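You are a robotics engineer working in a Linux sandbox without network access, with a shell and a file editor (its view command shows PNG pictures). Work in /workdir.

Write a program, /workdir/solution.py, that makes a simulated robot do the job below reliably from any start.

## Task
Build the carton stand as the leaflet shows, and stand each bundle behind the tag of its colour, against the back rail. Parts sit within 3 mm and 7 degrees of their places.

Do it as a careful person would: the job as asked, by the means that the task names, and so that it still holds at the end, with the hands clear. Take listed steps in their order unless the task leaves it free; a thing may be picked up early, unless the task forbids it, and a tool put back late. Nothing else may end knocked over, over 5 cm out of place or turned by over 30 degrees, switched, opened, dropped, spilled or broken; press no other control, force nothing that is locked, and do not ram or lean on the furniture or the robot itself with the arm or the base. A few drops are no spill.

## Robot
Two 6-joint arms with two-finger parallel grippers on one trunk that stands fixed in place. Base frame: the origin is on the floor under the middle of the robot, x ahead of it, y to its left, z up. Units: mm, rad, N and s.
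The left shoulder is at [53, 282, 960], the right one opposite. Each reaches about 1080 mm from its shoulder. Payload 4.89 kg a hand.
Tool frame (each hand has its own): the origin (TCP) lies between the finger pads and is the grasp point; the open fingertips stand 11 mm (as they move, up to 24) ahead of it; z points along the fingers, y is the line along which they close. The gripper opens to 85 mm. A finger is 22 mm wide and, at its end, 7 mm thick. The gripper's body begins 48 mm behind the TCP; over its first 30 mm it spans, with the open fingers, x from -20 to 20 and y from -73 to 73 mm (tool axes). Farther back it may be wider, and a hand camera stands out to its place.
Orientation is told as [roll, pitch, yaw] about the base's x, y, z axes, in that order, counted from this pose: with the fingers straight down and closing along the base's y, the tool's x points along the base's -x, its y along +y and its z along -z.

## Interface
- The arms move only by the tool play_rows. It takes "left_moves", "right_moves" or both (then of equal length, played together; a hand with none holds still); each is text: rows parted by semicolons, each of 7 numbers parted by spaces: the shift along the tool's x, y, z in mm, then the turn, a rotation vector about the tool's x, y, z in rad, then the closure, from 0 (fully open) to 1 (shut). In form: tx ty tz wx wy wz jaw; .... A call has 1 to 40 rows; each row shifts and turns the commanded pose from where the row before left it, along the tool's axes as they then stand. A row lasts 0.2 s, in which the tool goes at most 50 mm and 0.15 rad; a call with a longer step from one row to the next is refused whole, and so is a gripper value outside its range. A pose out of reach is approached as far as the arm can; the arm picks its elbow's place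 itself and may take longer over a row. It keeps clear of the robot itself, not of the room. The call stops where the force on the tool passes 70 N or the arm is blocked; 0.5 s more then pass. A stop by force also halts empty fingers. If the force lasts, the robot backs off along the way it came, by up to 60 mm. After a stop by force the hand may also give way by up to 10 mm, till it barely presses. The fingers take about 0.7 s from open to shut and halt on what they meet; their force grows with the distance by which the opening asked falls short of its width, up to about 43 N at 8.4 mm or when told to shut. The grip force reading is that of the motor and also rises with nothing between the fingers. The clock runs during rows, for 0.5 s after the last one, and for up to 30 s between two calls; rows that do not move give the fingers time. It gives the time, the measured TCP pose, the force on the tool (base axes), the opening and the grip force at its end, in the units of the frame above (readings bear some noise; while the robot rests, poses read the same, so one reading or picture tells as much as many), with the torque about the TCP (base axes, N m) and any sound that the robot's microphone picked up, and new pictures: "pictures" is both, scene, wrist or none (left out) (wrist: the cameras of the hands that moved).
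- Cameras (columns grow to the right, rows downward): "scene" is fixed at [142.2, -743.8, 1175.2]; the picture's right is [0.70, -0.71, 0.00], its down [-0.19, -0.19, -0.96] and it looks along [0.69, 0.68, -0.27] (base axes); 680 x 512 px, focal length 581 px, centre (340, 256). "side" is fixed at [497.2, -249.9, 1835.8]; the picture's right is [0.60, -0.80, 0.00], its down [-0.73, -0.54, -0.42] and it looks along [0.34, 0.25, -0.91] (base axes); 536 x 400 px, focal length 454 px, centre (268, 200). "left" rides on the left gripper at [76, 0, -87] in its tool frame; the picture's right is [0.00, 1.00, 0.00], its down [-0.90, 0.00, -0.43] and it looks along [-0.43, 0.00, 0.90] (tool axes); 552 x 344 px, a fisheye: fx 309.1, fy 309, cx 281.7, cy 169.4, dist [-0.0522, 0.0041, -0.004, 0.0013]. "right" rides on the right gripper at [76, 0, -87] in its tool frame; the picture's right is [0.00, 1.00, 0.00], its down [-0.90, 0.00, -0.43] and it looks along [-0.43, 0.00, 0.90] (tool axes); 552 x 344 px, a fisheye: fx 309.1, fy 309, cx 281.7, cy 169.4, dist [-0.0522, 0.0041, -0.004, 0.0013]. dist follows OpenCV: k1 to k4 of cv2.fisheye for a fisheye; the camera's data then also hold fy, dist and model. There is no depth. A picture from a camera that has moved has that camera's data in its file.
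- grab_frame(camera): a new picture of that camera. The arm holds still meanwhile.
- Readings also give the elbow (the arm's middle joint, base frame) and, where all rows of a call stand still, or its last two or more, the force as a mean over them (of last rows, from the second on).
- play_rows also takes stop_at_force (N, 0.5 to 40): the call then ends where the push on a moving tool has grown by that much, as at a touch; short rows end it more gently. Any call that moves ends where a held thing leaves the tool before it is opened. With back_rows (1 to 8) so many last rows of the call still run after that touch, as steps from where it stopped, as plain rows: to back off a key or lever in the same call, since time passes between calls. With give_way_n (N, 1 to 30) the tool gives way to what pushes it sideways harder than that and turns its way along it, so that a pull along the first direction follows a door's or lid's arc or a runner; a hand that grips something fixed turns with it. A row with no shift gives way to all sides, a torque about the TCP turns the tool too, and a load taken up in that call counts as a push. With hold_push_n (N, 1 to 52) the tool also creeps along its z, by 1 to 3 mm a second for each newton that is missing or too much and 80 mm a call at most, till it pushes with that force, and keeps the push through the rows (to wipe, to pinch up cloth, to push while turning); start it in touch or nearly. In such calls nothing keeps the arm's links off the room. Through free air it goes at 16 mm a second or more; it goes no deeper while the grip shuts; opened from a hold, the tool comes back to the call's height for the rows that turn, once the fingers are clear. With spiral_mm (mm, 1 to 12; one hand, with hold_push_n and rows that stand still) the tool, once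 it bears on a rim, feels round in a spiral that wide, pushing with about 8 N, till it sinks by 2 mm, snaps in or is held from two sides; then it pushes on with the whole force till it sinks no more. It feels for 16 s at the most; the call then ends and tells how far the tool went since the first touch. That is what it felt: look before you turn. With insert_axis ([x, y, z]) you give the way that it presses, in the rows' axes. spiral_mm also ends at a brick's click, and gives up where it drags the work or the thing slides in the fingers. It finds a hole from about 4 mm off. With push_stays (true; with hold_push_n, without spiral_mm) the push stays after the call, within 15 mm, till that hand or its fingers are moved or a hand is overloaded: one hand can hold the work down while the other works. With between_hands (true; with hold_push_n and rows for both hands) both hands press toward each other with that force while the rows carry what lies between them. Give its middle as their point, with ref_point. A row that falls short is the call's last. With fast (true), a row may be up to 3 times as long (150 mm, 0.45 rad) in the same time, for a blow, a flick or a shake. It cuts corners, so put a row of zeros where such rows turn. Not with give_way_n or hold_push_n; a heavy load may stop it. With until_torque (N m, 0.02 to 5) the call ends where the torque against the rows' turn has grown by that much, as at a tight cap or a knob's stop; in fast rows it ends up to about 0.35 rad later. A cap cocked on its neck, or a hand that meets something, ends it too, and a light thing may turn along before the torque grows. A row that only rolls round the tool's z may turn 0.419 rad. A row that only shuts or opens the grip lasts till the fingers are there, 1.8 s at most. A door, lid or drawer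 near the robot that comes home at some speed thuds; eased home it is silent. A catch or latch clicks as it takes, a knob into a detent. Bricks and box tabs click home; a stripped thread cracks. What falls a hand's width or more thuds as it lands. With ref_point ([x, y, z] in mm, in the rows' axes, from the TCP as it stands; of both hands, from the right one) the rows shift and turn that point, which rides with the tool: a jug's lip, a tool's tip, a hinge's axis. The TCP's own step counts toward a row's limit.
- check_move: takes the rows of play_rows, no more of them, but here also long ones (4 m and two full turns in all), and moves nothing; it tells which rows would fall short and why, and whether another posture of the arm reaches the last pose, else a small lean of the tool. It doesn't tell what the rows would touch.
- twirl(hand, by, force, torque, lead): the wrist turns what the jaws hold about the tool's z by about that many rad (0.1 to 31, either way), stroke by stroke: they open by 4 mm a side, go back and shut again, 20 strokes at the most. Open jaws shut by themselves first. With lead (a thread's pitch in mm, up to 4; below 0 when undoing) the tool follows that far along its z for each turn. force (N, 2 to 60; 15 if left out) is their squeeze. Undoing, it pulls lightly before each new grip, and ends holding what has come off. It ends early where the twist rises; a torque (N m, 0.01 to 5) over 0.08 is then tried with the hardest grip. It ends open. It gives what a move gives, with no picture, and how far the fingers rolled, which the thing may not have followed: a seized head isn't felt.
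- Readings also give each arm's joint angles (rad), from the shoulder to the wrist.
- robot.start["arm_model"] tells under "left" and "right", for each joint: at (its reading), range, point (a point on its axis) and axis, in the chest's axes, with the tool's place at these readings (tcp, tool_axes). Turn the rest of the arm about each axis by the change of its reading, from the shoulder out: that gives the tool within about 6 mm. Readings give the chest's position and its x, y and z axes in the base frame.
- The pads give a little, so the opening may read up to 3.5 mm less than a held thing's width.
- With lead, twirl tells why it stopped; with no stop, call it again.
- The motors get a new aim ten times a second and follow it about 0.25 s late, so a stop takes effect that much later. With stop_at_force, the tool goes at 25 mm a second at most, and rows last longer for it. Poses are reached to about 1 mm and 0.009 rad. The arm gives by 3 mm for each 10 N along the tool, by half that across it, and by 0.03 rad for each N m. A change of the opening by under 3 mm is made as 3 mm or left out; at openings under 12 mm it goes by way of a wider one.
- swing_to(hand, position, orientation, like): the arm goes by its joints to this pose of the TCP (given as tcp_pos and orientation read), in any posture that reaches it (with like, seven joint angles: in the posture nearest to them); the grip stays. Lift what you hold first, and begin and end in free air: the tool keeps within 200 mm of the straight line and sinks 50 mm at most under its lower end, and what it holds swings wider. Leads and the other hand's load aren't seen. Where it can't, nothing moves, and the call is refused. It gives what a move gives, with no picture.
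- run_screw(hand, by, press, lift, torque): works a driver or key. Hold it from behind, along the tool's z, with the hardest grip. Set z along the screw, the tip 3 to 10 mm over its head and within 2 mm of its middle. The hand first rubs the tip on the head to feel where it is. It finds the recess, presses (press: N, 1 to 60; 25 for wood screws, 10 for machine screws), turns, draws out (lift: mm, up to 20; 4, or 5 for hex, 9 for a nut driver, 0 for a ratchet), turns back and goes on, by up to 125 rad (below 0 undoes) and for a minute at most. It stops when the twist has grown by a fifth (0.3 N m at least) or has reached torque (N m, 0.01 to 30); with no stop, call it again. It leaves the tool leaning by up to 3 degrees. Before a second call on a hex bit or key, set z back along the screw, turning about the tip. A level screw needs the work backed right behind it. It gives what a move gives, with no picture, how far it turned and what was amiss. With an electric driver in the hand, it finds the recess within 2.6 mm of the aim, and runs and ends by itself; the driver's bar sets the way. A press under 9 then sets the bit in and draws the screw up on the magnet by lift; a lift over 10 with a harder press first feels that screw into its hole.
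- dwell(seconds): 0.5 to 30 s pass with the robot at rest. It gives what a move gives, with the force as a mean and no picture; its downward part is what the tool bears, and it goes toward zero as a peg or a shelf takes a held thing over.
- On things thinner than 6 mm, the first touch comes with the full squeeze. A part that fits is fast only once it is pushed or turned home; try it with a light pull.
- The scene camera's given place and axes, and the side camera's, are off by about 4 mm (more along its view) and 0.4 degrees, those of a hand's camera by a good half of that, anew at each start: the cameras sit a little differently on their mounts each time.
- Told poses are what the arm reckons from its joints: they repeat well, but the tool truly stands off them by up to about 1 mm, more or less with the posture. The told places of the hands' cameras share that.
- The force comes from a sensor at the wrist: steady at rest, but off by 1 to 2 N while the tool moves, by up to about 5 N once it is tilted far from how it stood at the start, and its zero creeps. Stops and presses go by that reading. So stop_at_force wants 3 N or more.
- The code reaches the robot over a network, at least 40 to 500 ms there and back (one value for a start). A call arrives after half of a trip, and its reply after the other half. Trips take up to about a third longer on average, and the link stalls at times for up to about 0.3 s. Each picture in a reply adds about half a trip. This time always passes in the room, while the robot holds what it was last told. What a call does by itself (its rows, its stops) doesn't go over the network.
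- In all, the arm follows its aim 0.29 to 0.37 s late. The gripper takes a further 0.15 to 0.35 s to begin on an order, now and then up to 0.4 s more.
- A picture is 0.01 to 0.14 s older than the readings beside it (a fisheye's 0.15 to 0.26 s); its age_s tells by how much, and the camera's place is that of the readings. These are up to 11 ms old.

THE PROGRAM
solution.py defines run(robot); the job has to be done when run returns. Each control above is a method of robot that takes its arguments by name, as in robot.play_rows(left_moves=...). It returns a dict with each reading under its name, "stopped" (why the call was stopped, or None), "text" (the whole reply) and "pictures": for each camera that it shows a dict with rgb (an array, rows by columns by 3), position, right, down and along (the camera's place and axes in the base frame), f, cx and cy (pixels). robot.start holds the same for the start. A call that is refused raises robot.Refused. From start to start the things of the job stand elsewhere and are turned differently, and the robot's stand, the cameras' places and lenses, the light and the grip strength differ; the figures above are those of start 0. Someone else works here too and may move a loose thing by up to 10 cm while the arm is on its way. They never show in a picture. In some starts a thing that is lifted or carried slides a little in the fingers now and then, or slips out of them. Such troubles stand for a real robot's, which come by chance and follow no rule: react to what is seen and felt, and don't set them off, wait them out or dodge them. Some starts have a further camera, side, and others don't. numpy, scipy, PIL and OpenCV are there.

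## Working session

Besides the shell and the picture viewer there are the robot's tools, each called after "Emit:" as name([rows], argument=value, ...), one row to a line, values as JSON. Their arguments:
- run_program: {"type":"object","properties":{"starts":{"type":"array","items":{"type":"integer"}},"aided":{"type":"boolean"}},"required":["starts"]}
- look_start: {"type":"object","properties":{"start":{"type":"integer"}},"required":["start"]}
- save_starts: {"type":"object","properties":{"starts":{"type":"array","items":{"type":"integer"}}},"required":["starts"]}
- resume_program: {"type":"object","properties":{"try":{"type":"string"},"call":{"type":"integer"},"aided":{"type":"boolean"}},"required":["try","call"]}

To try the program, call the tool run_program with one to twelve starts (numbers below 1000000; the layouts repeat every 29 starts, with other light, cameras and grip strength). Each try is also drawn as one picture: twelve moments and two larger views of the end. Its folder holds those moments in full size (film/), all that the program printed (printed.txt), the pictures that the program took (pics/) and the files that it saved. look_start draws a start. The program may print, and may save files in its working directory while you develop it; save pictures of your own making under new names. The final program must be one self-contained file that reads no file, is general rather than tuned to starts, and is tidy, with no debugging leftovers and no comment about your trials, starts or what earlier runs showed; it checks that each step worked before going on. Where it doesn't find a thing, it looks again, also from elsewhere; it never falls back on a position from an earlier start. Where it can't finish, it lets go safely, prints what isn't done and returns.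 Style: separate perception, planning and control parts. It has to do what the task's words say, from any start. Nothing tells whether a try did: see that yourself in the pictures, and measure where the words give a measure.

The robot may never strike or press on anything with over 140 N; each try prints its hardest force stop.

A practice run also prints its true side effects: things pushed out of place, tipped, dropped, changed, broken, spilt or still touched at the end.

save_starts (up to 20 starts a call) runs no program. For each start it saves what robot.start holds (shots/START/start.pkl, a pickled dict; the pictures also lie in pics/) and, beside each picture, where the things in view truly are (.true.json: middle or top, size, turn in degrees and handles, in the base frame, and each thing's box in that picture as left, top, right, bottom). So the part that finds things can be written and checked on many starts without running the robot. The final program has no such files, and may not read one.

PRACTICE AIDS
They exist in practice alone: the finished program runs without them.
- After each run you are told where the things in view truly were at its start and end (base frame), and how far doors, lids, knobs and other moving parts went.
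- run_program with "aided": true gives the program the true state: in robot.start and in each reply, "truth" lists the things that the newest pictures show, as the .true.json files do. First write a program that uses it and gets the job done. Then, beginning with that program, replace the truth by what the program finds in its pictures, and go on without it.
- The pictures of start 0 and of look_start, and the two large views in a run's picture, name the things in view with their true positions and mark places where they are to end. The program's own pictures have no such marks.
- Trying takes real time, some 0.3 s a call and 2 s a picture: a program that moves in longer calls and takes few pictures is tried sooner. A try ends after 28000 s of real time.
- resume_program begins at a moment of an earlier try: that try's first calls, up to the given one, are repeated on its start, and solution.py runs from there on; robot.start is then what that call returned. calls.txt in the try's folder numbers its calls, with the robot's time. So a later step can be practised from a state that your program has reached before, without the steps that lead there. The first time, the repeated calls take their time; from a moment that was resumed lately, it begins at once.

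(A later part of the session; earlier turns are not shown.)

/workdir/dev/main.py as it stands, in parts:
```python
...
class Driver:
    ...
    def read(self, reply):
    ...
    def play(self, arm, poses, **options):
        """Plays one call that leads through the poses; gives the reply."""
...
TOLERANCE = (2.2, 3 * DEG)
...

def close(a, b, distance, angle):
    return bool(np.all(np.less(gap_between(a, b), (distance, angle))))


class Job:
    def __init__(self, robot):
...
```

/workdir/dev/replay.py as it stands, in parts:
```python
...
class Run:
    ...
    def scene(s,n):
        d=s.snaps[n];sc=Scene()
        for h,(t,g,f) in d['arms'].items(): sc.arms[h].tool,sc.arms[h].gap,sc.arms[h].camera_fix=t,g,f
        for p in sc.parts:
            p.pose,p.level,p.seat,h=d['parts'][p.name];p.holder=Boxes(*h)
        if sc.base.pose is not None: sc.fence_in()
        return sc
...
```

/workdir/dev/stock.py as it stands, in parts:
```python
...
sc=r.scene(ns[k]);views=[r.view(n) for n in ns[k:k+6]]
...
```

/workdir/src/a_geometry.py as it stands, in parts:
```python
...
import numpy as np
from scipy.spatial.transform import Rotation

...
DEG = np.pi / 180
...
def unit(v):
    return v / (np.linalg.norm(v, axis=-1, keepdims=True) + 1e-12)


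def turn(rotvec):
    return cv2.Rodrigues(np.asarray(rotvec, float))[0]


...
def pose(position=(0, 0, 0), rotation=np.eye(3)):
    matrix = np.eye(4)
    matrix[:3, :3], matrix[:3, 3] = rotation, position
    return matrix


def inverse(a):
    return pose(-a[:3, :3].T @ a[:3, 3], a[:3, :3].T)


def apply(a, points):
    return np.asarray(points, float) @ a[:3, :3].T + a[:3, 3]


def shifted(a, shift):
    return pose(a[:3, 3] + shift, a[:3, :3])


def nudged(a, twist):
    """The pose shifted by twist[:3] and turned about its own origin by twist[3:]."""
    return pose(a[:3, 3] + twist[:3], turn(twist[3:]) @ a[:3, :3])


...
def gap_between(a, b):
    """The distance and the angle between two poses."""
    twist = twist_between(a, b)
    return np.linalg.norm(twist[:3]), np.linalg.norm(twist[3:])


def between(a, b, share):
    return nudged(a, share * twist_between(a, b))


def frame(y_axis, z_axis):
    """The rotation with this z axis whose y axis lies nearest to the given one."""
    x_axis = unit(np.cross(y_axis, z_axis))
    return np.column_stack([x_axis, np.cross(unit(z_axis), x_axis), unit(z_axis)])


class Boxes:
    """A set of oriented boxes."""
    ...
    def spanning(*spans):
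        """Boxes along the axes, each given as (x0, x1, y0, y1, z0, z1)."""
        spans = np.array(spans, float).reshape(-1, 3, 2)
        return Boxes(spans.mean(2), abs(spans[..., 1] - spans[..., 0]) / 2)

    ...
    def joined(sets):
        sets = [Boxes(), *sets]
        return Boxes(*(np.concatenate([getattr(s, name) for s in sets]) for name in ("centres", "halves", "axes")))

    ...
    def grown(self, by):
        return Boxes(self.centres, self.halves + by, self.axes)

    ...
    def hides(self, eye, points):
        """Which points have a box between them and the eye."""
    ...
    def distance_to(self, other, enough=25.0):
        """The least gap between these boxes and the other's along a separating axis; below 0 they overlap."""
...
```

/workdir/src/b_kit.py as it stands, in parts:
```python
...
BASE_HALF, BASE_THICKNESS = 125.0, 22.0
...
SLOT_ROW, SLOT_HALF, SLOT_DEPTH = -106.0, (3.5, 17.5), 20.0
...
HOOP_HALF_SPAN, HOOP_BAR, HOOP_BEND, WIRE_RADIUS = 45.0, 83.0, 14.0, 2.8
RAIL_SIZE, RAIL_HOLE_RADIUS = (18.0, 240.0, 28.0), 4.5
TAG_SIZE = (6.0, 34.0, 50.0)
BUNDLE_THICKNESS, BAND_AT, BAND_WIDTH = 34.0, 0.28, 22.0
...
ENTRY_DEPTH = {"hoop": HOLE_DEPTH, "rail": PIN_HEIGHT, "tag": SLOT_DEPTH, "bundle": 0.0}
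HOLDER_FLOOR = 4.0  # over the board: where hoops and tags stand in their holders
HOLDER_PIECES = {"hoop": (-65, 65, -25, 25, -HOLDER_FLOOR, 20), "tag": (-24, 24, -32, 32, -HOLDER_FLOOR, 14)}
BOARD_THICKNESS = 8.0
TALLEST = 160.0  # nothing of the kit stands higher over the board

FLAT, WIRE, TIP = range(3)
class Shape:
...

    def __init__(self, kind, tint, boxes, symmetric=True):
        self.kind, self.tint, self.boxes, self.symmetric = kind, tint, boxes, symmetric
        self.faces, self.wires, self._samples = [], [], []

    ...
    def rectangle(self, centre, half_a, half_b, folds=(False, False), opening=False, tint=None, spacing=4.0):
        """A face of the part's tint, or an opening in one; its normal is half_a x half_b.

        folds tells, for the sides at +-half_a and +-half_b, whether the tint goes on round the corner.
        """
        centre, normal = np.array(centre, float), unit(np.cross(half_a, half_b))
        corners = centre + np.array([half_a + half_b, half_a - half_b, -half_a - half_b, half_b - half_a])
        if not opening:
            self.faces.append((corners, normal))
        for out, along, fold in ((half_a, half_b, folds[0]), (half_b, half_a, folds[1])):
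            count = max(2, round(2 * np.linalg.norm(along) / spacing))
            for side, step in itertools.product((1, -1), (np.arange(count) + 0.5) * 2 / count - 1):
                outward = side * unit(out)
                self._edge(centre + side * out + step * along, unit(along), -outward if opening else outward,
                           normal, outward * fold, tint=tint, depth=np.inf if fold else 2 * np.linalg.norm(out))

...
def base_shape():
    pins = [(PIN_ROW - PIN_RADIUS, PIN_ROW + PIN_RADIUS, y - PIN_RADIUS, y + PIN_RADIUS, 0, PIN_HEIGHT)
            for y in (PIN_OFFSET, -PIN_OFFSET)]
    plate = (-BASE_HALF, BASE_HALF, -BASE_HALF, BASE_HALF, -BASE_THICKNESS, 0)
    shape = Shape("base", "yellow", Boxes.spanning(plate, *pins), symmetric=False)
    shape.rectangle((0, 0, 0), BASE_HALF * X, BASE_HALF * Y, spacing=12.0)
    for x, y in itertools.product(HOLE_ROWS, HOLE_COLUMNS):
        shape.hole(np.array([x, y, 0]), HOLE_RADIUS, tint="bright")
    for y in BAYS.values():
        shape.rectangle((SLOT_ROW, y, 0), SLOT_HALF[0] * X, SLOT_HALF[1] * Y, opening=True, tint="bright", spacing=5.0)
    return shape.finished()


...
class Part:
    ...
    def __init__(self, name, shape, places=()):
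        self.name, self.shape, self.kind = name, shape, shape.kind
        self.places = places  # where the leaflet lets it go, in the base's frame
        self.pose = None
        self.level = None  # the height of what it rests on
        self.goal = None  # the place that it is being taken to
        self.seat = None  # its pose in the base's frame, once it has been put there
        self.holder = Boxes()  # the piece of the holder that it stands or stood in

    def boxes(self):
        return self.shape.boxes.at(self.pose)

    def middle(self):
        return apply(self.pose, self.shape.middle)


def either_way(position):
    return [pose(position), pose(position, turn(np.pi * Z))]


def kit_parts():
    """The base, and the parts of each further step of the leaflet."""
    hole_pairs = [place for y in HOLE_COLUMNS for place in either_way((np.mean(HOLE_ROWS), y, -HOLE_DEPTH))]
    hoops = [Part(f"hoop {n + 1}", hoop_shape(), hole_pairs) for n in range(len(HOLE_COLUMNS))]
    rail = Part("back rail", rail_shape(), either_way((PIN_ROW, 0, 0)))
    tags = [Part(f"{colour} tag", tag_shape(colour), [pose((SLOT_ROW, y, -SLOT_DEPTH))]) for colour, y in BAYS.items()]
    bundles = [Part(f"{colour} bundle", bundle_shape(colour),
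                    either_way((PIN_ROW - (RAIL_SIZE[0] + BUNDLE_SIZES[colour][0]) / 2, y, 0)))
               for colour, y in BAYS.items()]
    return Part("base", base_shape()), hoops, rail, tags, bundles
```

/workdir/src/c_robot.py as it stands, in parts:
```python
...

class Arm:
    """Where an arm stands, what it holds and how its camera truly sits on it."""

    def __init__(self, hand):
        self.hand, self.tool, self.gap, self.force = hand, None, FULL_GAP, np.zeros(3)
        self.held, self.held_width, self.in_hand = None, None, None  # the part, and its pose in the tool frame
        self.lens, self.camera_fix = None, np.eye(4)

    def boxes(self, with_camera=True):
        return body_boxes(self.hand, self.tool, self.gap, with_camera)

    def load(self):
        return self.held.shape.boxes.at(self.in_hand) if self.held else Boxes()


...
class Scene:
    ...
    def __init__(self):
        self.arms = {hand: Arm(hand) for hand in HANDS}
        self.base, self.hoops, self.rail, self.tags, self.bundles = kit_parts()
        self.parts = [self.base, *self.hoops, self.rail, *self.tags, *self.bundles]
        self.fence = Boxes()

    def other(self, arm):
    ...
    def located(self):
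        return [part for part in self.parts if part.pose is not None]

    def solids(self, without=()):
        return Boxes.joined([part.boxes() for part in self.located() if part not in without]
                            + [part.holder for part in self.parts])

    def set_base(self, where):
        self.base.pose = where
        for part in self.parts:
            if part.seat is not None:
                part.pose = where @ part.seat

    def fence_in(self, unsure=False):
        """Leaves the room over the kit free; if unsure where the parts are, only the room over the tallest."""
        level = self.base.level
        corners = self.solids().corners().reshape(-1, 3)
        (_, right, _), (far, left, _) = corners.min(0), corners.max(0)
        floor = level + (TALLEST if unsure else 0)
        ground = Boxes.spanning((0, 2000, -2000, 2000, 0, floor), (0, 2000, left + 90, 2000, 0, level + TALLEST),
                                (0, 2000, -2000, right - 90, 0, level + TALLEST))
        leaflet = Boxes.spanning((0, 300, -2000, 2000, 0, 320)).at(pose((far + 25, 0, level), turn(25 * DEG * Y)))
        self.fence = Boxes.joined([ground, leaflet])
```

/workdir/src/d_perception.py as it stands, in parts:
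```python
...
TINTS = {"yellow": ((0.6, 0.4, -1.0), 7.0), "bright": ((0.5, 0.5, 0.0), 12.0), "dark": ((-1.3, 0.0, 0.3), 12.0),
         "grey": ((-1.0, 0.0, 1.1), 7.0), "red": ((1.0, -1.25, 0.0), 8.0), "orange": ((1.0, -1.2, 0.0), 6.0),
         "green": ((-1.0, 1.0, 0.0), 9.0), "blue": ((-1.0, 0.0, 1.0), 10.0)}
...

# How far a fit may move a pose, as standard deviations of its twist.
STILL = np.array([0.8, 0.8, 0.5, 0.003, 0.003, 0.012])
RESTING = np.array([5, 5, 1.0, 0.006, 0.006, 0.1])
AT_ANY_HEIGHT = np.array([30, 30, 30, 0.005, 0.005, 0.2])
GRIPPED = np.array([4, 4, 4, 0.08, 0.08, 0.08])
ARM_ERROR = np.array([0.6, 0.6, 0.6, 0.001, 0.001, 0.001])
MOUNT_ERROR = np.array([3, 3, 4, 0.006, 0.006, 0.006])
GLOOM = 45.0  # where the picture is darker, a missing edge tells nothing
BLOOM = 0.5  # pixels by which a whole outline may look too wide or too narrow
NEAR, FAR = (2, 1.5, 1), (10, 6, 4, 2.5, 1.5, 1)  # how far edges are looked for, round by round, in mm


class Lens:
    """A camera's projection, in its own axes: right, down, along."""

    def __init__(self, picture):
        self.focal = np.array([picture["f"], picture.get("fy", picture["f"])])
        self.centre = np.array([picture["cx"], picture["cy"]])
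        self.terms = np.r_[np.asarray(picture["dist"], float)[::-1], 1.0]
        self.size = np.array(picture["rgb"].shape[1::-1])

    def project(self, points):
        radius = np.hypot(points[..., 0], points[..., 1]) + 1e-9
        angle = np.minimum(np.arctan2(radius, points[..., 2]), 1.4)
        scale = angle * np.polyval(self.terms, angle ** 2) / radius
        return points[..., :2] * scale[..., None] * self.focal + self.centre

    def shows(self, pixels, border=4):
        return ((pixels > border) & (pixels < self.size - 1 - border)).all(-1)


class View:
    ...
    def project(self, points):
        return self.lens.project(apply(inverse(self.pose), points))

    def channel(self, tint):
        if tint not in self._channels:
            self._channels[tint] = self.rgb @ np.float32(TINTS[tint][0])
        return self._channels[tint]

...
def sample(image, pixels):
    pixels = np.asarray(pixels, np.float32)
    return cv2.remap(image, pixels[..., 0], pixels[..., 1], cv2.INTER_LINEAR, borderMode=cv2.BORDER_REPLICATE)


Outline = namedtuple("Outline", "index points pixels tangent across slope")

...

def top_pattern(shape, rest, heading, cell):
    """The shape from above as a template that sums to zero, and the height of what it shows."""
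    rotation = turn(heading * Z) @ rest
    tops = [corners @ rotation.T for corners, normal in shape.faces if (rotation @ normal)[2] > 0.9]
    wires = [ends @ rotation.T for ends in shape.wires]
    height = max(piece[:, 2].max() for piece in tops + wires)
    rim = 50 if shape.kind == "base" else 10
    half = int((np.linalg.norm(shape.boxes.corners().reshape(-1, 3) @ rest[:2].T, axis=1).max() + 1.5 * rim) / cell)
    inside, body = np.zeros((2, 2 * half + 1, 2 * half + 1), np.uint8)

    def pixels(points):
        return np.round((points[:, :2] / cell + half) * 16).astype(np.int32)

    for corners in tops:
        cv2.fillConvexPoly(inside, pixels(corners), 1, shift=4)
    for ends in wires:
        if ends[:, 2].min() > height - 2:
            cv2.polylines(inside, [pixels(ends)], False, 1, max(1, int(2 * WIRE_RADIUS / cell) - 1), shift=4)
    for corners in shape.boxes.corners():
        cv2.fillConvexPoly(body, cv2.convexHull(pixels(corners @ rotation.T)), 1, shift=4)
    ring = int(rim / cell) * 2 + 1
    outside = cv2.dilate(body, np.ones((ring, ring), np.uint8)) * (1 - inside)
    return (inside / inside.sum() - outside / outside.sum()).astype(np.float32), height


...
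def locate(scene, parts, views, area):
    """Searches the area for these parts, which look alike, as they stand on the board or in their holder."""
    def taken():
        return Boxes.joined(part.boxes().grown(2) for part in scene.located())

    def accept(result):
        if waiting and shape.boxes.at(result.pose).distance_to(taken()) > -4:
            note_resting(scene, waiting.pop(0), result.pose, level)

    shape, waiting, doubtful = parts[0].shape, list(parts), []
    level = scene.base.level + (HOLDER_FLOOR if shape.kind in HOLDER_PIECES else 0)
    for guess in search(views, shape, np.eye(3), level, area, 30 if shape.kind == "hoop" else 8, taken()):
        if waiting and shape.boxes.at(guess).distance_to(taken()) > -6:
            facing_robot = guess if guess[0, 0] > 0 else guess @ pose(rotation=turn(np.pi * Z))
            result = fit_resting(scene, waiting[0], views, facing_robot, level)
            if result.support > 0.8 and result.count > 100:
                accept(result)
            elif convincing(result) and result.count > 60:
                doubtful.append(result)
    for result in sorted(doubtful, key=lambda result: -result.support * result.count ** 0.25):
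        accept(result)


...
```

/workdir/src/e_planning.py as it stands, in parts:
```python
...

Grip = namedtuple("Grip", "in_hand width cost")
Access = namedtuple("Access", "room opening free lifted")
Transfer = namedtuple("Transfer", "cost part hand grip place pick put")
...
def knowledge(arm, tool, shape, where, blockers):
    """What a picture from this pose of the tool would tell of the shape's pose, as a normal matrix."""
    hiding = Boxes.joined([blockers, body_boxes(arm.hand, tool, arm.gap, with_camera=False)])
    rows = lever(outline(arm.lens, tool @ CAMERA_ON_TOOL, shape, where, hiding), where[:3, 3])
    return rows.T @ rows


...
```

```bash
cd /workdir; python3 - <<'E'
import re
def sub(f,a,b,n=1):
    s=open(f).read();assert a in s,(f,a);open(f,'w').write(s.replace(a,b) if n==0 else s.replace(a,b,n))
f='src/a_geometry.py'
sub(f,"from scipy.spatial.transform import Rotation","from scipy.ndimage import distance_transform_edt\nfrom scipy.spatial.transform import Rotation")
sub(f,'''def between(a, b, share):''','''def close(a, b, distance, angle):
    return bool(np.all(np.less(gap_between(a, b), (distance, angle))))


def between(a, b, share):''')
f='src/b_kit.py'
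sub(f,'''    def __init__(self, kind, tint, boxes, symmetric=True):
        self.kind, self.tint, self.boxes, self.symmetric = kind, tint, boxes, symmetric''','''    def __init__(self, kind, tint, boxes):
        self.kind, self.tint, self.boxes = kind, tint, boxes''')
sub(f,", symmetric=False","",0)
sub(f,"depth=np.inf if fold else 2 * np.linalg.norm(out))","depth=2 * np.linalg.norm(out))")
sub(f,"TAG_SIZE = (6.0, 34.0, 50.0)","TAG_SIZE, LETTER_HEIGHT = (6.0, 34.0, 50.0), 35.0")
sub(f,'''        self.pose = None
        self.level = None  # the height of what it rests on
        self.goal = None  # the place that it is being taken to
        self.seat = None  # its pose in the base's frame, once it has been put there
''','''        self.pose = None
        self.seat = None  # its pose in the base's frame, while it sits in one of its places
        self.goal = None  # the place that it is being taken to
        self.picked_at = None  # its pose when it was last taken up
        self.lost_at = None  # the spot at which it went missing
''')
sub(f,'''        return apply(self.pose, self.shape.middle)
''','''        return apply(self.pose, self.shape.middle)

    def lose(self):
        self.lost_at, self.pose, self.seat = self.middle(), None, None

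    def in_place(self):
        """Whether it sits in a place as its holes, slot or bay would have it; what is sunk in may lean by its play."""
        anchor = pose(ENTRY_DEPTH[self.kind] / 2 * Z)
        return self.seat is not None and any(close(self.seat @ anchor, place @ anchor, *TOLERANCE) for place in self.places)
''')
sub(f,"[pose((SLOT_ROW, y, -SLOT_DEPTH))]","either_way((SLOT_ROW, y, -SLOT_DEPTH))")
sub(f,"BOARD_THICKNESS = 8.0\n","TOLERANCE = (2.2, 5.5 * DEG)\n")
f='src/c_robot.py'
sub(f,"        self.held, self.held_width, self.in_hand = None, None, None  # the part, and its pose in the tool frame\n","        self.held, self.grip = None, None\n")
sub(f,"self.held.shape.boxes.at(self.in_hand)","self.held.shape.boxes.at(self.grip.in_hand)")
sub(f,'''class Arm:''','''# in_hand is the part's pose in the tool frame. site lies in the part, between the pads, its y along the closing line.
Grip = namedtuple("Grip", "in_hand width site cost")


class Arm:''')
sub(f,"        self.fence = Boxes()\n","        self.level = None  # the height of the board on which the kit stands\n        self.fence = Boxes()\n        self.shunned = []  # (hand, pose of its tool) wherever something went wrong\n")
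sub(f,"        level = self.base.level\n","        level = self.level\n")
sub(f,'''    def solids(self''','''    def seated(self):
        return [part for part in self.parts if part.seat is not None]

    def loose(self):
        held = [arm.held for arm in self.arms.values()]
        return [part for part in self.located()[1:] if part.seat is None and part not in held]

    def missing(self):
        return [part for part in self.parts if part.pose is None]

    def solids(self''')
sub(f,'''        for part in self.parts:
            if part.seat is not None:
                part.pose = where @ part.seat''','''        for part in self.seated():
            part.pose = where @ part.seat''')

f='src/d_perception.py'
s=open(f).read()
a=s.index("# How far a fit may move");b=s.index("class Lens")
s=s[:a]+'''# How far a fit may move a pose, as standard deviations of its twist.
STILL = np.array([0.8, 0.8, 0.5, 0.003, 0.003, 0.012])
RESTING = np.array([5, 5, 1.0, 0.006, 0.006, 0.1])
AT_ANY_HEIGHT = np.array([30, 30, 30, 0.005, 0.005, 0.2])
FREE = np.array([4, 4, 4, 0.08, 0.08, 0.08])
SEATED = np.array([1.0, 1.0, 0.6, 0.012, 0.012, 0.012])
RIDING = SEATED / 2
PINCHED = np.array([1.2, 0.6, 1.2, 0.005, 0.015, 0.005])
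SLIDING = np.array([5, 0.6, 5, 0.005, 0.12, 0.005])
ROLLING = np.array([0, 0, 0, 0.04, 0, 0])  # what a hoop has more, in its holes or between the pads
ARM_ERROR = np.array([0.6, 0.6, 0.6, 0.001, 0.001, 0.001])
MOUNT_ERROR = np.array([3, 3, 4, 0.006, 0.006, 0.006])
GLOOM = 45.0  # where the picture is darker, a missing edge tells nothing
BLOOM = 0.5  # pixels by which a whole outline may look too wide or too narrow
# How far edges are looked for, round by round, in mm.
NEAR, MIDDLING, FAR = (2, 1.5, 1), (5, 3, 2, 1.5, 1), (10, 6, 4, 2.5, 1.5, 1)


'''+s[b:]
a=s.index("Outline = namedtuple");b=s.index("def top_pattern")
s=s[:a]+'''# ---- Fitting shapes to edges ---------------------------------------------------------

Outline = namedtuple("Outline", "index points pixels tangent across slope crease")


def outline(lens, camera, shape, where, blockers):
    """The shape's edge points that the camera sees.

    tangent and across are the edge's directions in the picture, slope is how far the point's
    picture moves across the edge, outward, as the point shifts. At a crease a top meets a side
    of the same tint, and only the light tells them apart.
    """
    eye, rotation, to_camera = camera[:3, 3], where[:3, :3], inverse(camera)
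    points = apply(where, shape.points)
    along, outward, normals, beside = (axis @ rotation.T for axis in (shape.along, shape.outward, shape.normals, shape.beside))
    sight = unit(points - eye)
    wire, tip, fold = shape.forms == WIRE, shape.forms == TIP, shape.beside.any(1)
    outward[wire] = unit(np.cross(along[wire], sight[wire]))
    along[tip] = unit(np.cross(outward[tip], sight[tip]))
    outward[tip] = np.cross(sight[tip], along[tip])
    points[wire | tip] += WIRE_RADIUS * outward[wire | tip]
    pixels = lens.project(apply(to_camera, points))
    facing, facing_beside = -dot(normals, sight), -dot(beside, sight)
    crease = (facing_beside > 0.15) & ((normals - beside)[:, 2] > 0.6)
    seen = (wire | tip | ((facing > 0) & (crease | (facing_beside <= 0)))) & (abs(dot(along, sight)) < 0.95)
    index = np.flatnonzero(seen & lens.shows(pixels))
    points, pixels, outward, crease = points[index], pixels[index], outward[index], crease[index]
    motion = (lens.project(apply(to_camera, points[:, None] + 0.1 * np.eye(3))) - pixels[:, None]) / 0.1
    tangent = unit(np.einsum("nji,nj->ni", motion, along[index]))
    across = tangent[:, ::-1] * [1, -1]
    across *= np.sign(np.einsum("ni,nji,nj->n", across, motion, outward))[:, None]
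    slope = np.einsum("ni,nji->nj", across, motion)
    pitch = dot(slope, outward) + 1e-9
    inside = points - np.minimum(2.5 / pitch, 4)[:, None] * outward
    hidden = (blockers.grown(1.2).hides(eye, np.vstack([points, inside])).reshape(2, -1).any(0)
              | shape.boxes.at(where).grown(1.0).hides(eye, points - 16 * sight[index]))
    keep = ~hidden & ((pitch * shape.depths[index] > 2.5) | (fold[index] & ~crease))
    return Outline(*(column[keep] for column in (index, points, pixels, tangent, across, slope, crease)))


Edges = namedtuple("Edges", "points slope miss found scale")


def find_edges(view, camera, shape, where, blockers, reach):
    """Looks across each visible edge of the shape, reach mm to both sides, for that edge in the picture.

    For each edge point: miss is how many pixels farther out the edge was found, found whether
    it was, and scale the pixels that 1 mm takes.
    """
    index, points, pixels, tangent, across, slope, crease = outline(view.lens, camera, shape, where, blockers)
    if not len(index):
        return Edges(points, slope, np.zeros(0), np.zeros(0, bool), np.zeros(0))
    scale = np.linalg.norm(slope, axis=1)
    span = np.clip(reach * scale, 2.0, 30.0)
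    steps = np.arange(-np.ceil(span.max()) - 0.5, np.ceil(span.max()) + 0.6, 0.5)
    tints = np.where(crease, "bright", shape.tints[index])
    least = np.array([TINTS[tint][1] for tint in tints])

    def drops(origins):
        """By how much the tint falls off outward, at each step from the origins."""
        line = origins[:, None] + np.arange(steps[0] - 1, steps[-1] + 1.1, 0.5)[:, None] * across[:, None]
        profile = np.zeros(line.shape[:2])
        for tint in set(tints):
            rows = tints == tint
            profile[rows] = np.mean([sample(view.channel(tint), line[rows] + k * tangent[rows, None]) for k in (-1, 0, 1)], 0)
        return profile[:, :-4] - profile[:, 4:]

    drop = drops(pixels)
    strength = np.maximum(drop, 0)
    if shape.wires:
        other_side = -drops(pixels - 2 * WIRE_RADIUS * scale[:, None] * across) * (shape.forms[index] == WIRE)[:, None]
        strength = np.sqrt(strength * (np.maximum(cv2.dilate(other_side, np.ones((1, 5))), 0) + least[:, None]))
    peaks = (drop[:, 1:-1] >= drop[:, :-2]) & (drop[:, 1:-1] > drop[:, 2:]) & (abs(steps[1:-1]) <= span[:, None])
    worth = peaks * strength[:, 1:-1] * np.exp(-0.5 * (steps[1:-1] / (0.8 * span[:, None])) ** 2)
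    best, rows = worth.argmax(1) + 1, np.arange(len(index))
    before, top, after = (drop[rows, best + k] for k in (-1, 0, 1))
    miss = steps[best] + np.clip(0.25 * (after - before) / np.maximum(2 * top - before - after, 1e-6), -0.25, 0.25)
    found = (worth.max(1) > 0) & (top > least)
    lit = sample(view.rgb, pixels[:, None] + np.array([-2.5, 2.5])[:, None] * across[:, None]).max((1, 2)) > GLOOM
    return Edges(*(column[found | (lit & ~crease)] for column in (points, slope, miss, found, scale)))


def lever(edges, pivot):
    """How each edge point's picture moves with a twist along and about the pivot's axes."""
    return np.hstack([edges.slope @ pivot[:3, :3], np.cross(edges.points - pivot[:3, 3], edges.slope) @ pivot[:3, :3]])


def support_of(rows, hits):
    """How well the edges that were found bear out a pose, from 0 to 1.

    It is their share of all visible edges, but less where those that tell of some one way of
    moving are missing, as the ends are for a rail that has slid along its length.
    """
    rows = rows / (np.linalg.norm(rows[:, :3], axis=1, keepdims=True) + 1e-9) * np.repeat([1, 0.008], 3)
    found, visible = (some.T @ some + 2 * np.eye(6) for some in (rows[hits], rows))
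    return min(hits.sum() / max(len(hits), 1), 0.3 + np.linalg.eigvals(np.linalg.solve(visible, found)).real.min())


class Item:
    """A shape to be fitted: a first guess at its pose, and its leeway along and about the axes of a pivot."""

    def __init__(self, shape, guess, leeway, pivot=None, rides=False):
        self.shape, self.guess, self.leeway = shape, guess, leeway
        self.pivot = pose(apply(guess, shape.middle)) if pivot is None else pivot
        self.rides = rides  # whether it also moves with the first item of the fit

    def motion(self, twist):
        return self.pivot @ nudged(np.eye(4), twist) @ inverse(self.pivot)


Fit = namedtuple("Fit", "pose support count")


def fit(views, items, others, reaches, mounts=None):
    """Fits the items' poses to the edges in the views, all together; gives a Fit for each.

    others are the boxes that may hide them. Each view's own pose gives by the arm's error. With
    mounts, a dict, the cameras' true places on the hands are fitted too and entered there. count
    is the number of visible edge points; the first item's include those of all that ride on it.
    """
    hands = sorted({view.hand for view in views}) if mounts is not None else []
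    leeway = np.concatenate([item.leeway for item in items] + [ARM_ERROR] * len(views) + [MOUNT_ERROR] * len(hands))
    state = np.zeros((len(leeway) // 6, 6))
    for reach in (*reaches, None):
        motions = [item.motion(twist) for item, twist in zip(items, state)]
        motions = [motions[0] @ motion if item.rides else motion for item, motion in zip(items, motions)]
        poses = [motion @ item.guess for item, motion in zip(items, motions)]
        bodies = [item.shape.boxes.at(where) for item, where in zip(items, poses)]
        normal, pull = np.diag(leeway ** -2.0), -state.ravel() / leeway ** 2
        levers, hits = [[] for _ in items], [[] for _ in items]
        for (v, view), (i, item) in itertools.product(enumerate(views, len(items)), enumerate(items)):
            m = len(items) + len(views) + hands.index(view.hand) if hands else None
            camera = (view.pose @ nudged(np.eye(4), state[m]) if hands else view.pose) @ nudged(np.eye(4), state[v])
            blockers = Boxes.joined([others, view.blind, *bodies[:i], *bodies[i + 1:]])
            edges = find_edges(view, camera, item.shape, poses[i], blockers, reach or 1)
            rows = np.zeros((len(edges.miss), *state.shape))
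            rows[:, [v, m] if hands else [v]] = -lever(edges, camera)[:, None]
            for k in (i, 0) if item.rides else (i,):
                rows[:, k] = lever(edges, motions[k] @ items[k].pivot)
                levers[k].append(rows[:, k])
                hits[k].append(edges.found & (abs(edges.miss) < np.maximum(0.8 * edges.scale, 1.2)))
            rows = rows.reshape(len(rows), state.size)
            width = np.maximum(0.4 * (reach or 1) * edges.scale, 0.8)
            weight = edges.found / (1 + (edges.miss / width) ** 2) ** 2
            weighted = rows.T * weight
            weighted -= np.outer(weighted.sum(1), weight) / (weight.sum() + BLOOM ** -2)
            normal += weighted @ rows
            pull += weighted @ edges.miss
        if reach:
            state += np.linalg.solve(normal, pull).reshape(-1, 6)
    if hands:
        mounts.update({hand: nudged(np.eye(4), twist) for hand, twist in zip(hands, state[-len(hands):])})
    return [Fit(where, support_of(np.vstack(levers[i]), np.concatenate(hits[i])), sum(map(len, hits[i])))
            for i, where in enumerate(poses)]


def likeliest(views, trials, others):
    """Makes each trial, (items, reaches), till one fits well; a later one counts only if it is clearly better."""
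    best, best_worth = None, -1
    for items, reaches in trials:
        fits = fit(views, items, others, reaches)
        worth = (fits[0].support + fits[-1].support) / 2
        if worth > best_worth + 0.05:
            best, best_worth = fits, worth
        if best_worth > 0.92:
            break
    return best


def convincing(result):
    return result.count >= 30 and result.support >= 0.68


def refuted(result):
    return result.count >= 30 and result.support < 0.5


def clearest(views, shape, where, blockers):
    """The few views that show the shape at this pose best."""
    def shown(view):
        return np.linalg.norm(outline(view.lens, view.pose, shape, where, Boxes.joined([blockers, view.blind])).slope)

    return sorted(views, key=shown)[-4:]


# ---- Searching -----------------------------------------------------------------------

'''+'''def top_pattern(shape, heading, cell):
    """The upright shape from above as a template that sums to zero, and the height of what it shows."""
    rotation = turn(heading * Z)
    tops = [corners @ rotation.T for corners, normal in shape.faces if normal[2] > 0.9]
    wires = [ends @ rotation.T for ends in shape.wires]
    height = max(piece[:, 2].max() for piece in tops + wires)
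    rim = 50 if shape.kind == "base" else 10
    half = int((np.linalg.norm(shape.boxes.corners()[..., :2], axis=-1).max() + 1.5 * rim) / cell)
    inside, body = np.zeros((2, 2 * half + 1, 2 * half + 1), np.uint8)

    def pixels(points):
        return np.round((points[:, :2] / cell + half) * 16).astype(np.int32)

    for corners in tops:
        cv2.fillConvexPoly(inside, pixels(corners), 1, shift=4)
    for ends in wires:
        if ends[:, 2].min() > height - 2:
            cv2.polylines(inside, [pixels(ends)], False, 1, max(1, int(2 * WIRE_RADIUS / cell) - 1), shift=4)
    for corners in shape.boxes.corners():
        cv2.fillConvexPoly(body, cv2.convexHull(pixels(corners @ rotation.T)), 1, shift=4)
    ring = int(rim / cell) * 2 + 1
    outside = cv2.dilate(body, np.ones((ring, ring), np.uint8)) * (1 - inside)
    return (inside / inside.sum() - outside / outside.sum()).astype(np.float32), height


def search_upright(views, shape, level, area, count, others):
    """First guesses at the shape's pose, best first, where it stands upright on a top at this level.

    area is (x0, x1, y0, y1). The views are laid flat at the height of the shape's top and compared
    with its pattern at every heading.
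    """
    cell = {"base": 4.0, "rail": 3.0, "bundle": 3.0}.get(shape.kind, 2.0)
    origin_z = level - shape.boxes.corners()[..., 2].min()
    template, height = top_pattern(shape, 0, cell)
    pad = len(template) // 2
    xs, ys = (np.arange(low - pad * cell, high + pad * cell, cell) for low, high in (area[:2], area[2:]))
    plane = np.stack([*np.meshgrid(xs, ys), np.full((len(ys), len(xs)), origin_z + height)], -1)
    total, weights = np.zeros((2, *plane.shape[:2]), np.float32)
    for view in views:
        pixels = view.project(plane)
        coarse, hiding = plane[::4, ::4], Boxes.joined([view.blind, others]).grown(1.2)
        hidden = np.array([hiding.hides(view.pose[:3, 3], row) for row in coarse], np.float32)
        clear = cv2.resize(hidden, plane.shape[1::-1]) < 0.1
        weight = view.lens.shows(pixels) * clear * (300 / np.linalg.norm(plane - view.pose[:3, 3], axis=2)) ** 2
        total += weight * sample(view.likeness(shape.tint), pixels)
        weights += weight
    flat = (total + 0.03 * total.sum() / max(weights.sum(), 1e-6)) / (weights + 0.03)
    step = {"base": 5, "rail": 3, "tag": 12}.get(shape.kind, 6) * DEG
    headings = np.arange(0, np.pi / 2 if shape.kind == "base" else np.pi, step)
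    scores = np.array([cv2.matchTemplate(flat.astype(np.float32), top_pattern(shape, heading, cell)[0], cv2.TM_CCORR)
                       for heading in headings])
    best, which = scores.max(0), scores.argmax(0)
    guesses = []
    while len(guesses) < count and best.max() > 0.08:
        row, column = np.unravel_index(best.argmax(), best.shape)
        guesses.append(pose((xs[column + pad], ys[row + pad], origin_z), turn(headings[which[row, column]] * Z)))
        cv2.circle(best, (int(column), int(row)), int(14 / cell), 0, -1)
    return guesses


def tinted_cells(views, tint, cells, others):
    """For a block of points in space: which have the tint in all the views that see them."""
    likeness, shown = [], []
    for view in views:
        pixels = view.project(cells.reshape(-1, *cells.shape[2:]))
        shown.append(view.lens.shows(pixels).ravel())
        likeness.append(sample(view.likeness(tint), pixels).ravel() * shown[-1])
    likely = np.flatnonzero(np.sum(likeness, 0) > 0.2 * np.maximum(np.sum(shown, 0), 3))
    likeness, shown, points = np.array(likeness)[:, likely], np.array(shown)[:, likely], cells.reshape(-1, 3)[likely]
    for view, row in zip(views, shown):
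        hiding = Boxes.joined([view.blind, others]).grown(1.2)
        for first in range(0, len(points), 1000):
            row[first:first + 1000] &= ~hiding.hides(view.pose[:3, 3], points[first:first + 1000])
    count = shown.sum(0)
    tinted = np.zeros(cells.shape[:3], bool)
    tinted.flat[likely] = (count >= 2) & (np.exp((shown * np.log(likeness + 0.1)).sum(0) / (count + 1e-9)) > 0.35 + 0.3 / (count + 1))
    return tinted


def search_fallen(views, shape, spot, level, others, cell=3.0):
    """First guesses at the shape's pose, best first, however it may lie round this spot.

    Poses are drawn by chance through the space that has the shape's tint, and the best are bred on.
    """
    size = np.array([130, 130, 56])
    corner = np.r_[spot[:2] - cell * size[:2] / 2, level - cell / 2]
    tinted = tinted_cells(views, shape.tint, corner + cell * np.indices(size).transpose(1, 2, 3, 0), others)
    tinted = np.pad(tinted[1:-1, 1:-1, 1:-1], 1)
    if tinted.sum() < 10:
        return []
    distance, chance = distance_transform_edt(~tinted) * cell, np.random.default_rng(0)
    some = chance.choice(np.flatnonzero(shape.tints == shape.tint), 40, replace=False)
    off = np.cross(shape.along, Y)[some] if shape.wires else 0.75 * (shape.outward + shape.normals)[some]
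    core = shape.points[some] - shape.middle - (0 if shape.wires else 2 * off)
    probes = np.vstack([core, core + 10 * off])

    def scores(middles, rotations, blur):
        at = (middles[:, None] + probes @ rotations.transpose(0, 2, 1) - corner) / cell
        inner, outer = np.split(distance[tuple(np.clip(np.round(at).astype(int), 0, size - 1).transpose(2, 0, 1))], 2, 1)
        return (np.exp(-0.5 * (inner / blur) ** 2) * (at[:, :len(core), 2] > -1)).mean(1) - 0.5 * (outer == 0).mean(1)

    draws = 80000
    rotations = Rotation.from_quat(chance.normal(size=(draws, 4))).as_matrix()
    middles = corner + cell * chance.choice(np.argwhere(tinted), draws) - np.einsum("nij,nj->ni", rotations, chance.choice(core, draws))
    worth = scores(middles, rotations, 8)
    for blur, keep in ((8, 1200), (7, 800), (6, 500), (5, 300), (4, 200), (3, 150), (2.5, 100), (2, 60), (2, 60)):
        best = np.argsort(-worth)[:keep].repeat(30)
        twists = chance.normal(0, 0.7 * blur, (len(best), 6)) * chance.random((len(best), 1))
        middles = middles[best] + twists[:, :3]
        rotations = Rotation.from_rotvec(twists[:, 3:] / core.std(0).max() / 1.5).as_matrix() @ rotations[best]
        worth = scores(middles, rotations, blur)
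        best = worth.reshape(keep, 30).argmax(1) + 30 * np.arange(keep)
        middles, rotations, worth = middles[best], rotations[best], worth[best]
    guesses = []
    for k in np.argsort(-worth):
        guess = pose(middles[k], rotations[k]) @ pose(-shape.middle)
        if all(np.linalg.norm(apply(guess, shape.points[some])[:, None] - apply(other, shape.points), axis=2).min(1).max() > 5
               for other in guesses):
            guesses.append(guess)
    return guesses[:8]


# ---- Keeping track of the parts ------------------------------------------------------

def resting(shape, where, level):
    """The nearest pose in which the shape lies flat on a top at this level."""
    axis = np.argmax(abs(where[2, :3]))
    up = where[:3, axis] * np.sign(where[2, axis])
    flat = pose(where[:3, 3], turn(unit(np.cross(up, Z)) * np.arccos(min(up[2], 1))) @ where[:3, :3])
    return shifted(flat, (level - shape.boxes.at(flat).corners()[..., 2].min()) * Z)


def holder_at(scene, part, where):
    """The piece of holder round a part, if at this pose it stands in one."""
    floor = scene.level + HOLDER_FLOOR
    on_base = abs(apply(inverse(scene.base.pose), where[:3, 3])[:2]).max() < BASE_HALF
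    if part.kind not in HOLDER_PIECES or on_base or where[2, 2] < 0.98 or abs(where[2, 3] - floor) > 5:
        return None
    return Boxes.spanning(HOLDER_PIECES[part.kind]).at(resting(part.shape, where, floor))


def note(scene, part, where):
    """Notes where a part is; one that all but lies flat on the board, the base or its holder's floor is taken to."""
    on_base, holder = inverse(scene.base.pose) @ where, holder_at(scene, part, where)
    part.pose, part.lost_at = where, None
    part.seat = on_base if any(close(on_base, place, 8, 10 * DEG) for place in part.places) else None
    part.holder = holder or part.holder
    for height in () if part.seat is not None else (HOLDER_FLOOR,) if holder else (0, BASE_THICKNESS):
        flat = resting(part.shape, where, scene.level + height)
        if close(where, flat, 2.0, 1.5 * DEG):
            part.pose = flat


def right_way_up(shape, where, views, blockers):
    """Of the two ways in which a box can lie here: that with a tag's letter where it belongs, else the more upright."""
    ways = [where, where @ pose(2 * shape.middle, turn(np.pi * X))] if shape.kind != "hoop" else [where]
    merits = np.array([way[2, 2] for way in ways])
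    for view in views if shape.kind == "tag" else ():
        facing = unit(apply(inverse(where), view.pose[:3, 3]))[0]
        letter = [(np.sign(facing) * TAG_SIZE[0] / 2, y, LETTER_HEIGHT + z) for y in range(-8, 9, 2) for z in range(-6, 7, 2)]
        patches = np.array([apply(way, letter) for way in ways])
        hidden = Boxes.joined([blockers, view.blind]).hides(view.pose[:3, 3], patches.reshape(-1, 3))
        if not hidden.any() and view.lens.shows(view.project(patches)).all():
            merits += abs(facing) * sample(view.rgb, view.project(patches)).min(2).mean(1) / 3
    return ways[merits.argmax()]


def fit_part(scene, part, views, guess, trials):
    """Fits one part by itself; trials are (leeway, reaches), the likeliest first."""
    others = Boxes.joined([scene.solids(without=[part]), holder_at(scene, part, guess) or Boxes()])
    trials = [([Item(part.shape, guess, leeway)], reaches) for leeway, reaches in trials]
    return likeliest(clearest(views, part.shape, guess, others), trials, others)[0]


def track(scene, part, views):
    """Brings a part's pose up to date, or takes it as lost where the views show that it is no longer there."""
    result = fit_part(scene, part, views, part.pose, ((STILL, NEAR), (RESTING, FAR), (FREE, FAR)))
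    if refuted(result):
        part.lose()
    elif convincing(result) and (part.seat is None or not close(result.pose, part.pose, 2.5, 3 * DEG)):
        note(scene, part, result.pose)


def stand_items(scene, where, leeway, without=None):
    """The base at this pose, with the parts that sit in it."""
    return [Item(scene.base.shape, where, leeway)] + [Item(part.shape, where @ part.seat, RIDING, rides=True)
                                                      for part in scene.seated() if part is not without]


def round_stand(scene, without=None):
    return scene.solids(without=[scene.base, *scene.seated(), without])


def track_stand(scene, views):
    """Brings the base's pose up to date; False where the views show that it is no longer there."""
    base = scene.base
    trials = [(stand_items(scene, base.pose, leeway), reaches) for leeway, reaches in ((STILL, NEAR), (RESTING, FAR))]
    result = likeliest(clearest(views, base.shape, base.pose, Boxes()), trials, round_stand(scene))[0]
    if convincing(result):
        scene.set_base(resting(base.shape, result.pose, scene.level))
    return not refuted(result)


def fit_by_stand(scene, part, views, guesses):
    """Fits a part together with the stand, so that the cameras' own errors cancel; gives its pose or None.

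    guesses are (item, reaches) for the part, the likeliest first.
    """
    base = scene.base
    trials = [(stand_items(scene, base.pose, STILL if reaches is not FAR else RESTING, part) + [item], reaches)
              for item, reaches in guesses]
    stand, *_, result = likeliest(views, trials, round_stand(scene, part))
    if refuted(stand) or not convincing(result):
        return None
    scene.set_base(resting(base.shape, stand.pose, scene.level))
    return base.pose @ inverse(stand.pose) @ result.pose


def guesses_in_hand(arm):
    """How the held part may lie: as it was gripped, slid between the pads, or swung round in them."""
    part, rolling = arm.held, ROLLING * (arm.held.kind == "hoop")
    pivot = part.pose @ arm.grip.site
    swings = [0.2 * Y, -0.2 * Y, 0.45 * Y, -0.45 * Y] + [0.3 * X, -0.3 * X] * (part.kind == "hoop")
    poses = [part.pose] + [pivot @ pose(rotation=turn(swing)) @ inverse(arm.grip.site) for swing in swings]
    return [(Item(part.shape, part.pose, PINCHED + rolling / 2, pivot), NEAR)] + [
        (Item(part.shape, where, SLIDING + 3 * rolling, pivot), FAR) for where in poses]


def guesses_in_place(scene, part, place):
    """How a part may lie that was let go in this place: seated, or caught on the way."""
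    where = scene.base.pose @ place
    pivot = where @ pose(ENTRY_DEPTH[part.kind] / 2 * Z)
    return [(Item(part.shape, where, SEATED + ROLLING * (part.kind == "hoop"), pivot), MIDDLING),
            (Item(part.shape, where, FREE), FAR)]


def locate_base(scene, views, levels, area):
    """Searches the area for the base, on a top near one of these levels; tells whether it was found."""
    shape, others, fits = scene.base.shape, round_stand(scene), []
    for level in levels:
        for guess in search_upright(views, shape, level, area, 1, others):
            rough = fit(views, [Item(shape, guess, AT_ANY_HEIGHT)], others, (16, 12, 8, 6))[0].pose
            for quarter in range(4):
                turned = rough @ pose(rotation=turn(quarter * np.pi / 2 * Z))
                fits.append(fit(views, stand_items(scene, turned, AT_ANY_HEIGHT), others, FAR[1:])[0])
    best = max(filter(convincing, fits), key=lambda result: result.support, default=None)
    if best is None or best.support < 0.8:
        return False
    scene.level = scene.level or best.pose[2, 3] - BASE_THICKNESS
    scene.set_base(resting(shape, best.pose, scene.level))
    return True


def calibrate(scene, views):
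    """Finds how the cameras truly sit on the hands, from views of the base; tells whether they showed it."""
    base, mounts = scene.base, {}
    result = fit(views, [Item(base.shape, base.pose, AT_ANY_HEIGHT)], Boxes(), (8, 6, 4, 3, 2, 1.5, 1), mounts)[0]
    if result.support < 0.8:
        return False
    for hand, mount in mounts.items():
        scene.arms[hand].camera_fix = scene.arms[hand].camera_fix @ mount
    scene.level = result.pose[2, 3] - BASE_THICKNESS
    scene.set_base(resting(base.shape, result.pose, scene.level))
    return True


def locate(scene, parts, views):
    """Searches for these parts, which look alike: in their places, fallen, or upright on the board or in their holder."""
    def taken():
        return Boxes.joined(part.boxes().grown(2) for part in scene.located()[1:])

    def accept(result):
        if waiting and shape.boxes.at(result.pose).distance_to(taken()) > -5:
            part = waiting.pop(0)
            note(scene, part, right_way_up(shape, result.pose, views, scene.solids(without=[part])))

    shape, waiting, doubtful = parts[0].shape, list(parts), []
    lost = [part for part in parts if part.lost_at is not None]
    x, y = scene.base.pose[:2, 3]
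    level = scene.level + (HOLDER_FLOOR if shape.kind in HOLDER_PIECES else 0)
    guesses = [(scene.base.pose @ place, FREE / 2) for part in lost[:1] for place in part.places[::2]]
    guesses += [(guess, FREE) for part in lost for guess in search_fallen(views, shape, part.lost_at, scene.level, scene.solids())]
    guesses += [(guess, RESTING) for guess in search_upright(views, shape, level, (x - 330, x + 230, y - 560, y + 560),
                                                             30 if shape.kind == "hoop" else 8, taken())]
    for guess, leeway in guesses:
        if waiting and shape.boxes.at(guess).distance_to(taken()) > -7:
            result = fit_part(scene, waiting[0], views, guess, ((leeway, FAR),))
            if result.support > 0.85 and result.count > 100:
                accept(result)
            elif convincing(result) and result.count > 60:
                doubtful.append(result)
    for result in sorted(doubtful, key=lambda result: -result.support * result.count ** 0.25):
        accept(result)


def take_stock(scene, views):
    """Searches the views for the parts that are missing; tags come last, as the bands have their colours."""
    groups = [[part] for part in (*scene.bundles[::-1], scene.rail)] + [scene.hoops]
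    for step in (groups, [[tag] for tag in scene.tags]):
        known = -1
        while known < len(scene.located()) and (step is groups or all(part.pose is not None for part in scene.bundles)):
            known = len(scene.located())
            for group in step:
                missing = [part for part in group if part.pose is None]
                if missing:
                    locate(scene, missing, views)
'''
open(f,'w').write(s)
sub('src/a_geometry.py','''def turn(rotvec):''','''def dot(a, b):
    return (a * b).sum(-1)


def turn(rotvec):''')
sub('src/e_planning.py',"where, hiding), where[:3, 3])","where, hiding), pose(where[:3, 3]))")
sub('src/e_planning.py',"GRIPPED","FREE",0)
sub('src/e_planning.py',"scene.base.level","scene.level",0)
sub('src/e_planning.py','Grip = namedtuple("Grip", "in_hand width cost")\n',"")
E
dev/build.sh; cd dev; cat stock.py; python3 - <<'E'
s=open('replay.py').read()
s=s.replace("p.pose,p.level,p.seat,h=d['parts'][p.name];p.holder=Boxes(*h)","p.pose,lv,p.seat,h=d['parts'][p.name];p.holder=Boxes(*h)\n            if p is sc.base: sc.level=lv")
open('replay.py','w').write(s)
E
```

```text
"""re-runs take_stock on a run's first survey views"""
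from replay import *
r=Run(sys.argv[1]);ns=sorted(r.snaps)
k=int(sys.argv[2]) if len(sys.argv)>2 else 11
sc=r.scene(ns[k]);views=[r.view(n) for n in ns[k:k+6]]
_f=main.note_resting
_fr=main.fit_resting
def fr(sc,p,*a,**k):
    x=_fr(sc,p,*a,**k)
    if x.support>.5: print('   ',p.name,P6(x.pose),'%.2f'%x.support,x.count)
    return x
main.fit_resting=fr
t=time.time();take_stock(sc,views,views);print(time.time()-t)
for p in sc.parts: print(p.name,None if p.pose is None else P6(p.pose))
```

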